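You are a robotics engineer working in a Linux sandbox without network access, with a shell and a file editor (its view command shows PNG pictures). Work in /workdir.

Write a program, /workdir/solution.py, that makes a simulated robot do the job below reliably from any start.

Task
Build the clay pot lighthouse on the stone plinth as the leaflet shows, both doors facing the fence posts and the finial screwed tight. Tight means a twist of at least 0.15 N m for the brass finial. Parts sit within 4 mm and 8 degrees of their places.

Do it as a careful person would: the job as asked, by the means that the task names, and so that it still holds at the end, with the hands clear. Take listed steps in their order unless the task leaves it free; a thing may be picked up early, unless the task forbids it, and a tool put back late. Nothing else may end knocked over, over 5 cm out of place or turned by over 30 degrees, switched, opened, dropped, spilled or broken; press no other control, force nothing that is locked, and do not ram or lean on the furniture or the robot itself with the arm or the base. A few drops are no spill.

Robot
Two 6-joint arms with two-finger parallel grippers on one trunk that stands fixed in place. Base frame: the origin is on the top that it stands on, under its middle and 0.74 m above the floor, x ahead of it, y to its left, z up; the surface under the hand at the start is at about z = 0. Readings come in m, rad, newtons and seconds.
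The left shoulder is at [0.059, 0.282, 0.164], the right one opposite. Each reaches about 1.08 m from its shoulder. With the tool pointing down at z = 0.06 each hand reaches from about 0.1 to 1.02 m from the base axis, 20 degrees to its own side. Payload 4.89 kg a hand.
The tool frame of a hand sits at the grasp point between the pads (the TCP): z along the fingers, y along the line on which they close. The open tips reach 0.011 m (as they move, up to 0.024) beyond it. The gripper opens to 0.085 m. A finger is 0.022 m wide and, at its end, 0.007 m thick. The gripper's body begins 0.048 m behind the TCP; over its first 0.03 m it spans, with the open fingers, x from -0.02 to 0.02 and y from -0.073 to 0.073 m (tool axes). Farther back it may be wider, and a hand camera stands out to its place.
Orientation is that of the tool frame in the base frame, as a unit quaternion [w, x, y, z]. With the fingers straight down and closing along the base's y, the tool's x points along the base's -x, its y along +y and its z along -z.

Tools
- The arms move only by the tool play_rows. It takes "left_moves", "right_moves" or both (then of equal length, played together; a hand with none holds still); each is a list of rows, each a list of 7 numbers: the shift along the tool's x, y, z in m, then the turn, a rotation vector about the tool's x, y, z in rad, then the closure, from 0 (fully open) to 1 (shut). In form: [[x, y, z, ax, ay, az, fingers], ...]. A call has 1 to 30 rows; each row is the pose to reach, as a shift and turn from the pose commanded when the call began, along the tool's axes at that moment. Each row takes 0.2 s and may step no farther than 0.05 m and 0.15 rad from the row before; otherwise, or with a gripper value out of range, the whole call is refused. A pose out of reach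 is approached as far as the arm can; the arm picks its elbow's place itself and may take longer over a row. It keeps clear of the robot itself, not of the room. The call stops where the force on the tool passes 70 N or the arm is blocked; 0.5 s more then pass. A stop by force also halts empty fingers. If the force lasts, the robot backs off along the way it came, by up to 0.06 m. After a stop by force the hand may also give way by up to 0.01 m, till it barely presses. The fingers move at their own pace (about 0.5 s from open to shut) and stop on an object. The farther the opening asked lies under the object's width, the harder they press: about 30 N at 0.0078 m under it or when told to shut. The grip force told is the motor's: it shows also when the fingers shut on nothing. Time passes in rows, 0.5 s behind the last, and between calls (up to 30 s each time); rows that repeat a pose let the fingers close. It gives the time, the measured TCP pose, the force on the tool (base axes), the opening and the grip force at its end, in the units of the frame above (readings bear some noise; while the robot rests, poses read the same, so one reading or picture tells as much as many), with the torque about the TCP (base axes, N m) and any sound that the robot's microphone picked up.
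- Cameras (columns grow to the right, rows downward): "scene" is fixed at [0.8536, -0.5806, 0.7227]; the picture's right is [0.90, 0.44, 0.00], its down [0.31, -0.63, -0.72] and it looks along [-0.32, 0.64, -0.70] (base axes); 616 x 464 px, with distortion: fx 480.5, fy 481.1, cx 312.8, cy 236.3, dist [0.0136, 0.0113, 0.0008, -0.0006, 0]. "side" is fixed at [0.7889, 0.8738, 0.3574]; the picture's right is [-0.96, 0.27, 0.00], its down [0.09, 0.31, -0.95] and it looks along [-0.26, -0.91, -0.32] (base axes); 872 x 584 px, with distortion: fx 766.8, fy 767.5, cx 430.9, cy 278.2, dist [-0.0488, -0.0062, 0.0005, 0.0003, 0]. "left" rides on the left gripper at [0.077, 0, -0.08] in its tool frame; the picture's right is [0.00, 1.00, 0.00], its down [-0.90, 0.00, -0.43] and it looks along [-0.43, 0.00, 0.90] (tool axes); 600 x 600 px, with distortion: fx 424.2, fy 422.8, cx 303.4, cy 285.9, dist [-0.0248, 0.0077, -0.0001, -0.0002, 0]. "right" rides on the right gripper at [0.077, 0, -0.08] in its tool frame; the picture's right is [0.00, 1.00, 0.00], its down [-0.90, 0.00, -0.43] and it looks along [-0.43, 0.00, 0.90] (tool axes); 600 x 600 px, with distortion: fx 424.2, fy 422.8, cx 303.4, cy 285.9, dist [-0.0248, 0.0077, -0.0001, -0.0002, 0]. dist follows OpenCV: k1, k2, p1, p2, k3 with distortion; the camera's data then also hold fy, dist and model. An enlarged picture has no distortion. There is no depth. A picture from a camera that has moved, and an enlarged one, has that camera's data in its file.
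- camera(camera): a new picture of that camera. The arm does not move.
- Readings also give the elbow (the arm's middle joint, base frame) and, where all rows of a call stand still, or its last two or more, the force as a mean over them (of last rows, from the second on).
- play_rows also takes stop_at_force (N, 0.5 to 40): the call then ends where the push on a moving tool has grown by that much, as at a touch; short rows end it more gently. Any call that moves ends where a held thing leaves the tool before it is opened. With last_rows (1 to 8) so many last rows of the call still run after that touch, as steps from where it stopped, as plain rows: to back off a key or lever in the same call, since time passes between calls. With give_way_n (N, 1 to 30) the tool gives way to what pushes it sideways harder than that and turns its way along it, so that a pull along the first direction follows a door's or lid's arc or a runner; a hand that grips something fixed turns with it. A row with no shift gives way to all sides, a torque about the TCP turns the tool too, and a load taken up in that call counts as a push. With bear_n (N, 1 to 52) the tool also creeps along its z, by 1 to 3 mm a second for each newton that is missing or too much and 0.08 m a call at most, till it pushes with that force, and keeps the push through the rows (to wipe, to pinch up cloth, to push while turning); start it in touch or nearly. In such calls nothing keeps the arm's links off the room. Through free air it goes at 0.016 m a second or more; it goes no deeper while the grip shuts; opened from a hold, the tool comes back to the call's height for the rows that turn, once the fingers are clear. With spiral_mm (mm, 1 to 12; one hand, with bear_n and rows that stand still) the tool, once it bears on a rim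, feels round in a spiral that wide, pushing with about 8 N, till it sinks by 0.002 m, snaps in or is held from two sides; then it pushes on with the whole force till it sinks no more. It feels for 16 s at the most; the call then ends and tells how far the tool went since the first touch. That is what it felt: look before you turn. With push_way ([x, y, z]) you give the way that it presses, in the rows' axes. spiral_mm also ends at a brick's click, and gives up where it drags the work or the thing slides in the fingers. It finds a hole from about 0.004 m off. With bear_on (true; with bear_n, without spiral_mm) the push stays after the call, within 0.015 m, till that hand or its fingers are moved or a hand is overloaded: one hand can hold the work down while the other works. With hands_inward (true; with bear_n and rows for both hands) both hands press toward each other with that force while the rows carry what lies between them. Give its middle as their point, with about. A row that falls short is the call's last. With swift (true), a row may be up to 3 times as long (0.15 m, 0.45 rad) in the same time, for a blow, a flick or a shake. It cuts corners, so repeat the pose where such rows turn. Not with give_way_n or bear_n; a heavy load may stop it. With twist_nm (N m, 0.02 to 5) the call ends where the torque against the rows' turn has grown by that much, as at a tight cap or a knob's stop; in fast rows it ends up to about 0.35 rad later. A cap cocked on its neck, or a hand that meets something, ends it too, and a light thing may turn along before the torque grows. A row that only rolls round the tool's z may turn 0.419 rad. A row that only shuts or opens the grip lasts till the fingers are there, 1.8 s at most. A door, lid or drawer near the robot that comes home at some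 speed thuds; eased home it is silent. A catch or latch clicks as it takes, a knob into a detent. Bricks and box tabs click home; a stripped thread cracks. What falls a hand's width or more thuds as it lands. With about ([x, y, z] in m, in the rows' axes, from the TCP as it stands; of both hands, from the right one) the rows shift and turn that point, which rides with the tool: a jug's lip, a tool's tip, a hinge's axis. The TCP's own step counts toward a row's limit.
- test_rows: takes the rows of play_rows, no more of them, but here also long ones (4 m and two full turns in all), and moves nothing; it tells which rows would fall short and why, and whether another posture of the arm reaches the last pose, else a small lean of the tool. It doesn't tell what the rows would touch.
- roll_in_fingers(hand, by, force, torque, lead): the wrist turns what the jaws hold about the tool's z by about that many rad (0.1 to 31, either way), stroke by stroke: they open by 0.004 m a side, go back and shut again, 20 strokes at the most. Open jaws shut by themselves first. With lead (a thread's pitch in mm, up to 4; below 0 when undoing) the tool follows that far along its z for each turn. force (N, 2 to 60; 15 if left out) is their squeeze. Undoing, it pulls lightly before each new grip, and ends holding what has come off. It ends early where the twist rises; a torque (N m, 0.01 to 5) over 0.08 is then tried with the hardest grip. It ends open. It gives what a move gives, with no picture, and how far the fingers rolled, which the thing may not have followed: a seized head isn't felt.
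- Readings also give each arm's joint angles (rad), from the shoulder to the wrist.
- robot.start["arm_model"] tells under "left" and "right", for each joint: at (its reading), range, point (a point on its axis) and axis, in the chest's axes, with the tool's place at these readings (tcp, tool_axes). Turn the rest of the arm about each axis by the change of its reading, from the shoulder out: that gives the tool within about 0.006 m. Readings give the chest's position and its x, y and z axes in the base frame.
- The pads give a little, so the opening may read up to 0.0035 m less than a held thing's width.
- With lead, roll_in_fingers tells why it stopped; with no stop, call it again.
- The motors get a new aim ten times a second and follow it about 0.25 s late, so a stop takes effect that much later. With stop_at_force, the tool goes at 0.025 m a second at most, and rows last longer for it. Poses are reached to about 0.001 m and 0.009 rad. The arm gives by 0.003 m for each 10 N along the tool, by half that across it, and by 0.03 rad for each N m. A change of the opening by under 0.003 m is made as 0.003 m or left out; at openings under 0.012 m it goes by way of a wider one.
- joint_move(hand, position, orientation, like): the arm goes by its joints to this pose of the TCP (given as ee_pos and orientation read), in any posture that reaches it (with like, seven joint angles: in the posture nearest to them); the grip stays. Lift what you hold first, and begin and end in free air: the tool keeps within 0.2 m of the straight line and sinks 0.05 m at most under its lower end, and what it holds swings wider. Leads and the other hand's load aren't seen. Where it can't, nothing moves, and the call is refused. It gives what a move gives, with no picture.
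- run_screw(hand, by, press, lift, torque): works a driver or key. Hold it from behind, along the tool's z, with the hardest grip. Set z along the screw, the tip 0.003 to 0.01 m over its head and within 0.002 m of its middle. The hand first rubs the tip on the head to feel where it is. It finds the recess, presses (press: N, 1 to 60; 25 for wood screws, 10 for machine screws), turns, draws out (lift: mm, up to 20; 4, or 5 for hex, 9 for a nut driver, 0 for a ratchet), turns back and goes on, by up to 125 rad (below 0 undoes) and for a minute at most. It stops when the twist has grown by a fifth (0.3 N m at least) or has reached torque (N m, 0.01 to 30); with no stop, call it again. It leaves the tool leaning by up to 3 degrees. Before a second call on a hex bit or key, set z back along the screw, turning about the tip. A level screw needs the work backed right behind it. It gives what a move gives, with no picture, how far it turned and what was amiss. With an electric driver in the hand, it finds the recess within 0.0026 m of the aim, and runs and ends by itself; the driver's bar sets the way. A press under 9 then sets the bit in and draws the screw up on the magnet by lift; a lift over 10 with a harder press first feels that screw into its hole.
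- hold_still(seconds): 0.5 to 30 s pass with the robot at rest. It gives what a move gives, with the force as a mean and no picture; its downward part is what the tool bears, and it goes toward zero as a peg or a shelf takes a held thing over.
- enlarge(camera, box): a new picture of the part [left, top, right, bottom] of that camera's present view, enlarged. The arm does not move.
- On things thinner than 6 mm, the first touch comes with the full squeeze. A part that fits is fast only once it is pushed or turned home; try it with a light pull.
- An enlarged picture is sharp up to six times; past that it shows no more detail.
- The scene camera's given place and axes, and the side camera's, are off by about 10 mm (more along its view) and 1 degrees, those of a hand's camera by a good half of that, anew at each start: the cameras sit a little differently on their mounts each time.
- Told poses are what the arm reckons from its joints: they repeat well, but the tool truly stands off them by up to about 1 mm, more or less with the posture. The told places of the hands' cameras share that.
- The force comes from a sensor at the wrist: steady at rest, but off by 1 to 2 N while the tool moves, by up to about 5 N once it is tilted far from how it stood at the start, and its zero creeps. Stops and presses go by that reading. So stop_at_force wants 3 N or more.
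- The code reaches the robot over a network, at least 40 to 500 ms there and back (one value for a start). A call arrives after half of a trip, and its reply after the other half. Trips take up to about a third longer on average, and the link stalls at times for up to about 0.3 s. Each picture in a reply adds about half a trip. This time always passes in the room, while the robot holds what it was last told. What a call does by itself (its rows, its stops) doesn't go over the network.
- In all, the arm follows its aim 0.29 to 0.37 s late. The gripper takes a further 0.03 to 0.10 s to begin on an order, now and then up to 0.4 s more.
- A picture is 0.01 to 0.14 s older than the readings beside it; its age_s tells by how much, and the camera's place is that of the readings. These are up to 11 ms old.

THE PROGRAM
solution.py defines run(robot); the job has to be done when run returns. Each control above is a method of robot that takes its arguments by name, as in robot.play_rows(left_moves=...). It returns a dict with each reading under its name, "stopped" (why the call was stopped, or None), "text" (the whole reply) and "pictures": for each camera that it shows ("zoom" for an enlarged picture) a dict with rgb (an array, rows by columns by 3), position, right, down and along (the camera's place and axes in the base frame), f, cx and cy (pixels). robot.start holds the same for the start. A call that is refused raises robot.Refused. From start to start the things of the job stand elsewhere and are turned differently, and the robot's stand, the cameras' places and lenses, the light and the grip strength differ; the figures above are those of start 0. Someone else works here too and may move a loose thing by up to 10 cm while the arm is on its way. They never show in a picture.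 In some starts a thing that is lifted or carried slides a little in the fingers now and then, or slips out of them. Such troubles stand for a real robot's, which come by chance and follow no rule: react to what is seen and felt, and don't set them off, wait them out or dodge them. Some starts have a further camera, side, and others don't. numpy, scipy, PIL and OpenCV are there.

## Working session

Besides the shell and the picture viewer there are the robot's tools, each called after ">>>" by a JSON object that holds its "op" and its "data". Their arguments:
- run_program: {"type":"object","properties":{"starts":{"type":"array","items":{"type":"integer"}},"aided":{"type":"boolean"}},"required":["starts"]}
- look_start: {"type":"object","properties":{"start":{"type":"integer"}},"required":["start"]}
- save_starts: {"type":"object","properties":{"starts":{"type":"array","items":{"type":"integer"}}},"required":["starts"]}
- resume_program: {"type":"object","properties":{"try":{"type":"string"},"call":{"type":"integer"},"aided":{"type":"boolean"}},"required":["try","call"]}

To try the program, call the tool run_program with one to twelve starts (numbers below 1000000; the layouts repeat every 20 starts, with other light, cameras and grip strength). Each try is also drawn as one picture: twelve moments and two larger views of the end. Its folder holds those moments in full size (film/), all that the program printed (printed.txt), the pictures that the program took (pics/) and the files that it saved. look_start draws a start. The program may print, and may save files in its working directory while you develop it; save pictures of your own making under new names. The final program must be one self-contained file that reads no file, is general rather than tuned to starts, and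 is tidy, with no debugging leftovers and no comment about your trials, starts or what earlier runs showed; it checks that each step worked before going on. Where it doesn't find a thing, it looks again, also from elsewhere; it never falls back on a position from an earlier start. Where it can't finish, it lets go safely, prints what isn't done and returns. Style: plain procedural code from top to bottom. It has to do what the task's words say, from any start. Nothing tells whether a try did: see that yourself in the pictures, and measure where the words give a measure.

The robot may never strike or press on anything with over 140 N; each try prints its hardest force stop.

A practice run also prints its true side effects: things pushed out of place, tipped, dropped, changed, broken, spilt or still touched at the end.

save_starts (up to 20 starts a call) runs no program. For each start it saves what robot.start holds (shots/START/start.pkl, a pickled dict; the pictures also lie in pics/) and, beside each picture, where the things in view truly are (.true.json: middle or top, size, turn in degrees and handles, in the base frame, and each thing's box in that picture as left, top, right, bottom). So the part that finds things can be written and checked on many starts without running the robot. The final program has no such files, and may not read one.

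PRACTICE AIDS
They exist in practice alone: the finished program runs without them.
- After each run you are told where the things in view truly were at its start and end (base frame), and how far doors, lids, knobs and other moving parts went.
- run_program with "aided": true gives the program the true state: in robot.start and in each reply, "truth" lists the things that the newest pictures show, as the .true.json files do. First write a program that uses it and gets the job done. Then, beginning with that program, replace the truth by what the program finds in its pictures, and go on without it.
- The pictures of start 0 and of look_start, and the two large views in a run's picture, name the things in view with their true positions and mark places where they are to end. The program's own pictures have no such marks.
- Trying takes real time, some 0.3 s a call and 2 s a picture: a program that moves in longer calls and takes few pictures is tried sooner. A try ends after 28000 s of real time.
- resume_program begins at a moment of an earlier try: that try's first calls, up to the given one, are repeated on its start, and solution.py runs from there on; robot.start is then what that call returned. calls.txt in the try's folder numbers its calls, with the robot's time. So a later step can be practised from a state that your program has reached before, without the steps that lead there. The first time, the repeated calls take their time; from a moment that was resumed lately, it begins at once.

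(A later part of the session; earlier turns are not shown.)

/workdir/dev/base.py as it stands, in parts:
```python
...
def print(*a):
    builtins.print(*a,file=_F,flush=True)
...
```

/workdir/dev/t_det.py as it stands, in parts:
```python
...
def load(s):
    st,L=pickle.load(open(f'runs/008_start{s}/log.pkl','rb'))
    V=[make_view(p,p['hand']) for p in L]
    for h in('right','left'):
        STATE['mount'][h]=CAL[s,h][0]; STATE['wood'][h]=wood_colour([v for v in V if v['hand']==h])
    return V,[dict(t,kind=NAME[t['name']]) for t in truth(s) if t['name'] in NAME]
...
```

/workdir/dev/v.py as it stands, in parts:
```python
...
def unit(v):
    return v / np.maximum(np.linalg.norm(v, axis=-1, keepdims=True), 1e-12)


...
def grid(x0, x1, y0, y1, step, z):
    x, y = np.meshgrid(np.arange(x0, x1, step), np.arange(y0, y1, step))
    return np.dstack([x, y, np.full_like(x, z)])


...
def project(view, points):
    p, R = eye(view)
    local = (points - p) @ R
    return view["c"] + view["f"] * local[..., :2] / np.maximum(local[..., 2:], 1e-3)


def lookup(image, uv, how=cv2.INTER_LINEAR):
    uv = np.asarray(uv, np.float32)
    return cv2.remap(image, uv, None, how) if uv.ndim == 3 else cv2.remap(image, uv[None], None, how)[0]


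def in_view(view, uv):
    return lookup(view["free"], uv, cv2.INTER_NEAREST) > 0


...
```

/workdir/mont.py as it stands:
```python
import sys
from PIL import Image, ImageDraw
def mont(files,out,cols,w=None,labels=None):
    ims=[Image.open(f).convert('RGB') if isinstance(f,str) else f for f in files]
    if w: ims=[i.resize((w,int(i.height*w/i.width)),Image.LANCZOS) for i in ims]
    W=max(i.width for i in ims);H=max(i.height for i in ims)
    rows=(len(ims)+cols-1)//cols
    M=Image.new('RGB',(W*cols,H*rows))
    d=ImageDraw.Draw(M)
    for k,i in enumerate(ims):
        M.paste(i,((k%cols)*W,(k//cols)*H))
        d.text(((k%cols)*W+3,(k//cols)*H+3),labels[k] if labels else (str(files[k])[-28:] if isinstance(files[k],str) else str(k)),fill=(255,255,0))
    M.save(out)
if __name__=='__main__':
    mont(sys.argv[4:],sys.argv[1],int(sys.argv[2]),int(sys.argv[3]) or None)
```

```bash
cd /workdir; cat > /tmp/a.py <<'E'
import sys,pickle,time; sys.path.insert(0,'dev')
from t_cal import *
from mont import mont
from PIL import Image
C2=pickle.load(open('dev/cal2.pkl','rb')); ims=[]
for s in (1,6,8,9,12,13):
    V,T=load(s)
    for v in V[4:7]+V[11:14]:
        m,sh,pl,deck=C2[s,v['hand']]; STATE['mount'][v['hand']]=m; v['p']=v['p']+sh
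        for X,sz in (([-0.025,0.04,0.224],64),([-0.028,-0.055,0.075],40)):
            uv=project(v,pl['p']+pl['R']@X)
            im=cv2.resize(cv2.getRectSubPix(v['img'],(sz,sz),tuple(uv)),(160,160),interpolation=cv2.INTER_CUBIC).clip(0,255).astype(np.uint8); im[79:81,79:81]=(255,0,0)
            ims.append(Image.fromarray(im))
mont(ims,'pics/t.png',12)
E
python3 - < /tmp/a.py
```

```text
(no output)
```

View /workdir/pics/t.png

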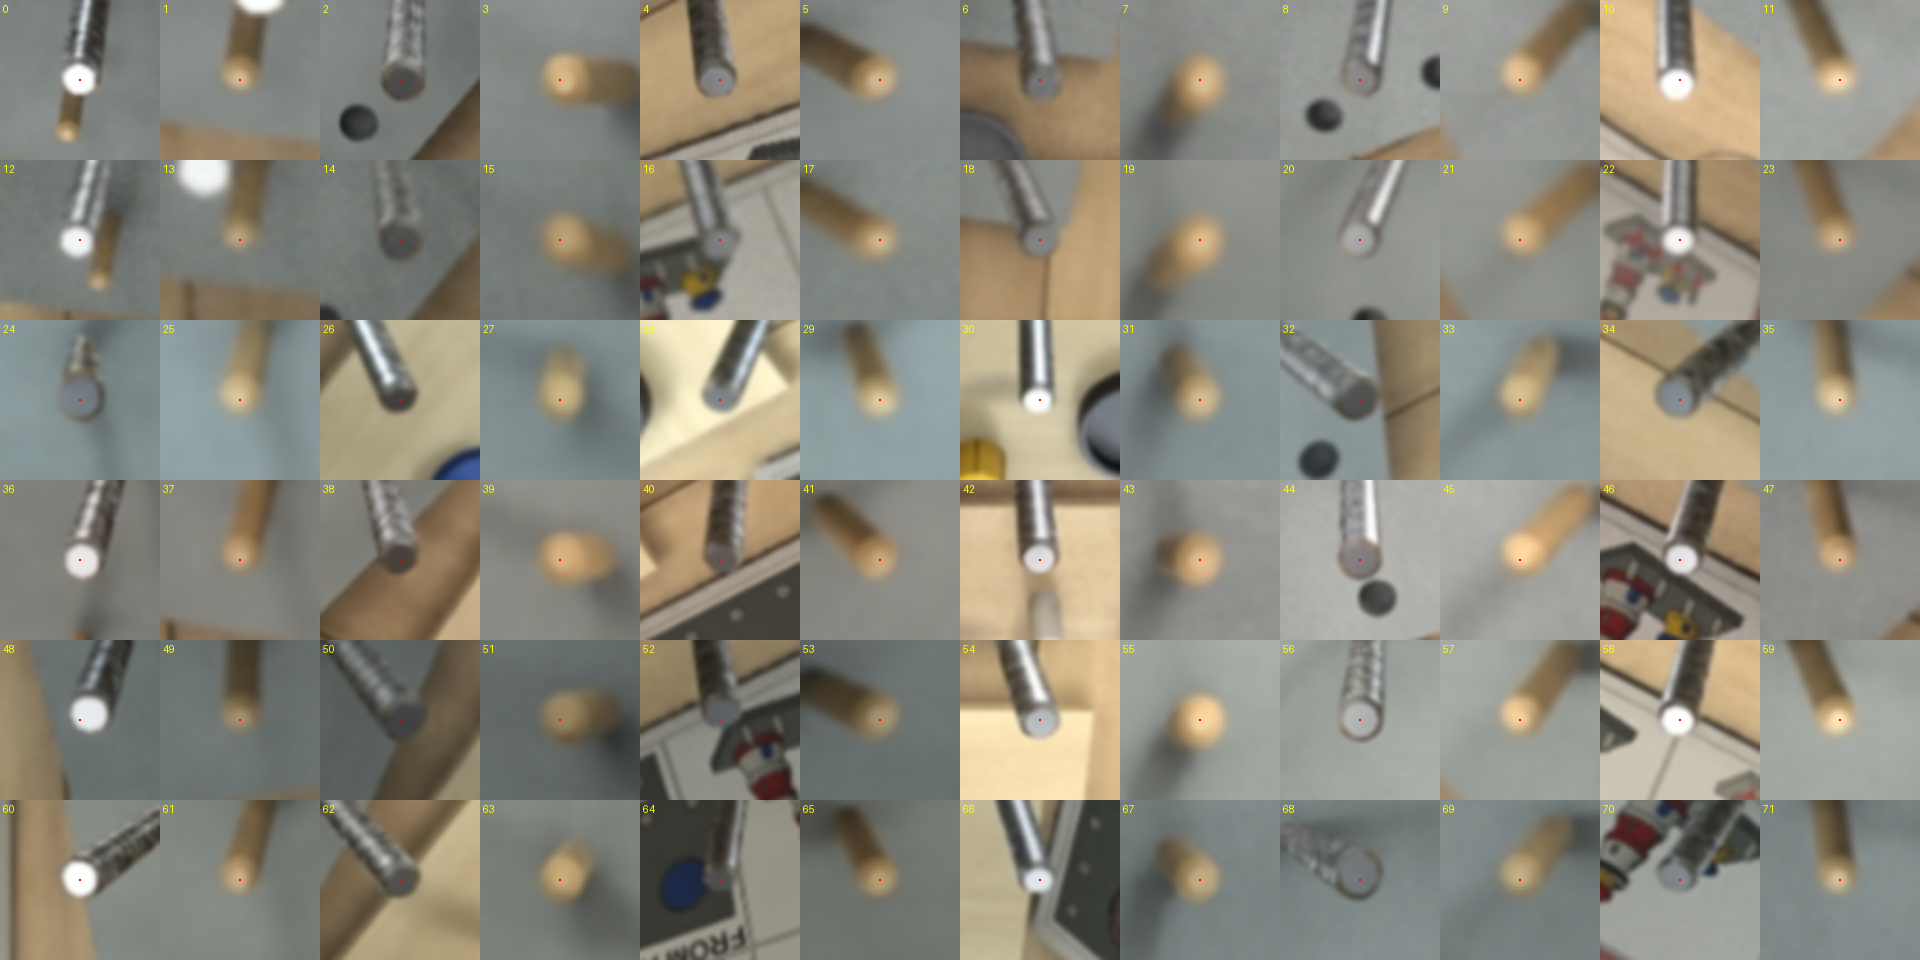

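```bash
cd /workdir; cat > /tmp/a.py <<'E'
import sys,pickle,time; sys.path.insert(0,'dev')
from t_cal import *
from mont import mont
from PIL import Image
import itertools
np.set_printoptions(precision=3,suppress=True,linewidth=200)
C2=pickle.load(open('dev/cal2.pkl','rb')); ims=[]; sift=cv2.SIFT_create()
for s in (1,6,7,8,9,12,13,14,15,17,19):
    V,T=load(s)
    for v in V:
        m,sh,pl,deck=C2[s,v['hand']]; STATE['mount'][v['hand']]=m; v['p']=v['p']+sh
        v['kp']=sift.detectAndCompute(cv2.cvtColor(v['img'].astype(np.uint8),cv2.COLOR_RGB2GRAY),v['free'])
    P=[]
    for a,b in itertools.combinations([V[k] for k in(1,3,4,6,8,10,11,13)],2):
        M=[m for m,n in cv2.BFMatcher().knnMatch(a['kp'][1],b['kp'][1],k=2) if m.distance<0.7*n.distance]
        for m in M:
            (pa,Ra),(pb,Rb)=eye(a),eye(b)
            da=unit(Ra@np.r_[(a['kp'][0][m.queryIdx].pt-a['c'])/a['f'],1]);db=unit(Rb@np.r_[(b['kp'][0][m.trainIdx].pt-b['c'])/b['f'],1])
            t=np.linalg.lstsq(np.c_[da,-db],pb-pa,rcond=None)[0]
            if np.linalg.norm(pa+t[0]*da-pb-t[1]*db)<0.002 and da@db<0.98: P.append(pa+t[0]*da)
    P=np.array(P);P=P[(P[:,0]<0.37)&(P[:,2]>0.015)&(abs(P[:,1]-pl['p'][1])<0.22)]
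    c=least_squares(lambda c:P[:,0]-c[0]-c[1]*(P[:,1]-pl['p'][1])-c[2]*P[:,2],[0.3,0,-0.5],loss='cauchy',f_scale=0.002).x
    print(s,len(P),'x0 %.3f yaw %.1f lean %.1f'%(c[0],-np.degrees(c[1]),np.degrees(np.arctan(-c[2]))),'plinth',pl['p'][:2])
    if s in(1,7,9,15):
        ey=unit(np.array([c[1],1,0])); ez=unit(np.array([c[2],0,1])-ey*(np.array([c[2],0,1])@ey)); G=grid(-0.26,0.26,-0.4,0.04,0.001,0)
        X=np.array([c[0],pl['p'][1],0])+G[...,:1]*ey-G[...,1:2]*ez
        S=[np.where(in_view(v,project(v,X))[...,None],lookup(v['img'],project(v,X)),np.nan) for v in V]
        ims.append(Image.fromarray(np.nan_to_num(np.nanmedian(S,0)).astype(np.uint8)))
        X=grid(0.05,0.8,-0.6,0.75,0.0015,0.009).transpose(1,0,2)
        S=[np.where(in_view(v,project(v,X))[...,None],lookup(v['img'],project(v,X)),np.nan) for v in V]
        ims.append(Image.fromarray(np.nan_to_num(np.nanmedian(S,0)).astype(np.uint8)))
mont(ims[::2],'pics/t.png',4); mont(ims[1::2],'pics/t2.png',2)
E
python3 -W ignore - < /tmp/a.py
```

```text
1 293 x0 0.320 yaw -7.7 lean 30.0 plinth [ 0.466 -0.014]
6 335 x0 0.330 yaw -4.0 lean 30.0 plinth [ 0.449 -0.017]
7 364 x0 0.357 yaw -2.9 lean 29.0 plinth [0.462 0.087]
8 350 x0 0.326 yaw -3.9 lean 30.2 plinth [0.473 0.061]
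9 397 x0 0.348 yaw -0.3 lean 29.6 plinth [0.46  0.013]
12 297 x0 0.321 yaw -0.3 lean 29.6 plinth [0.46  0.019]
13 401 x0 0.340 yaw -7.0 lean 30.1 plinth [0.444 0.055]
14 449 x0 0.334 yaw -1.3 lean 30.4 plinth [ 0.468 -0.012]
15 474 x0 0.340 yaw -8.2 lean 30.2 plinth [0.455 0.097]
17 415 x0 0.331 yaw 1.7 lean 30.1 plinth [0.474 0.075]
19 501 x0 0.342 yaw -6.9 lean 30.1 plinth [0.457 0.058]
```

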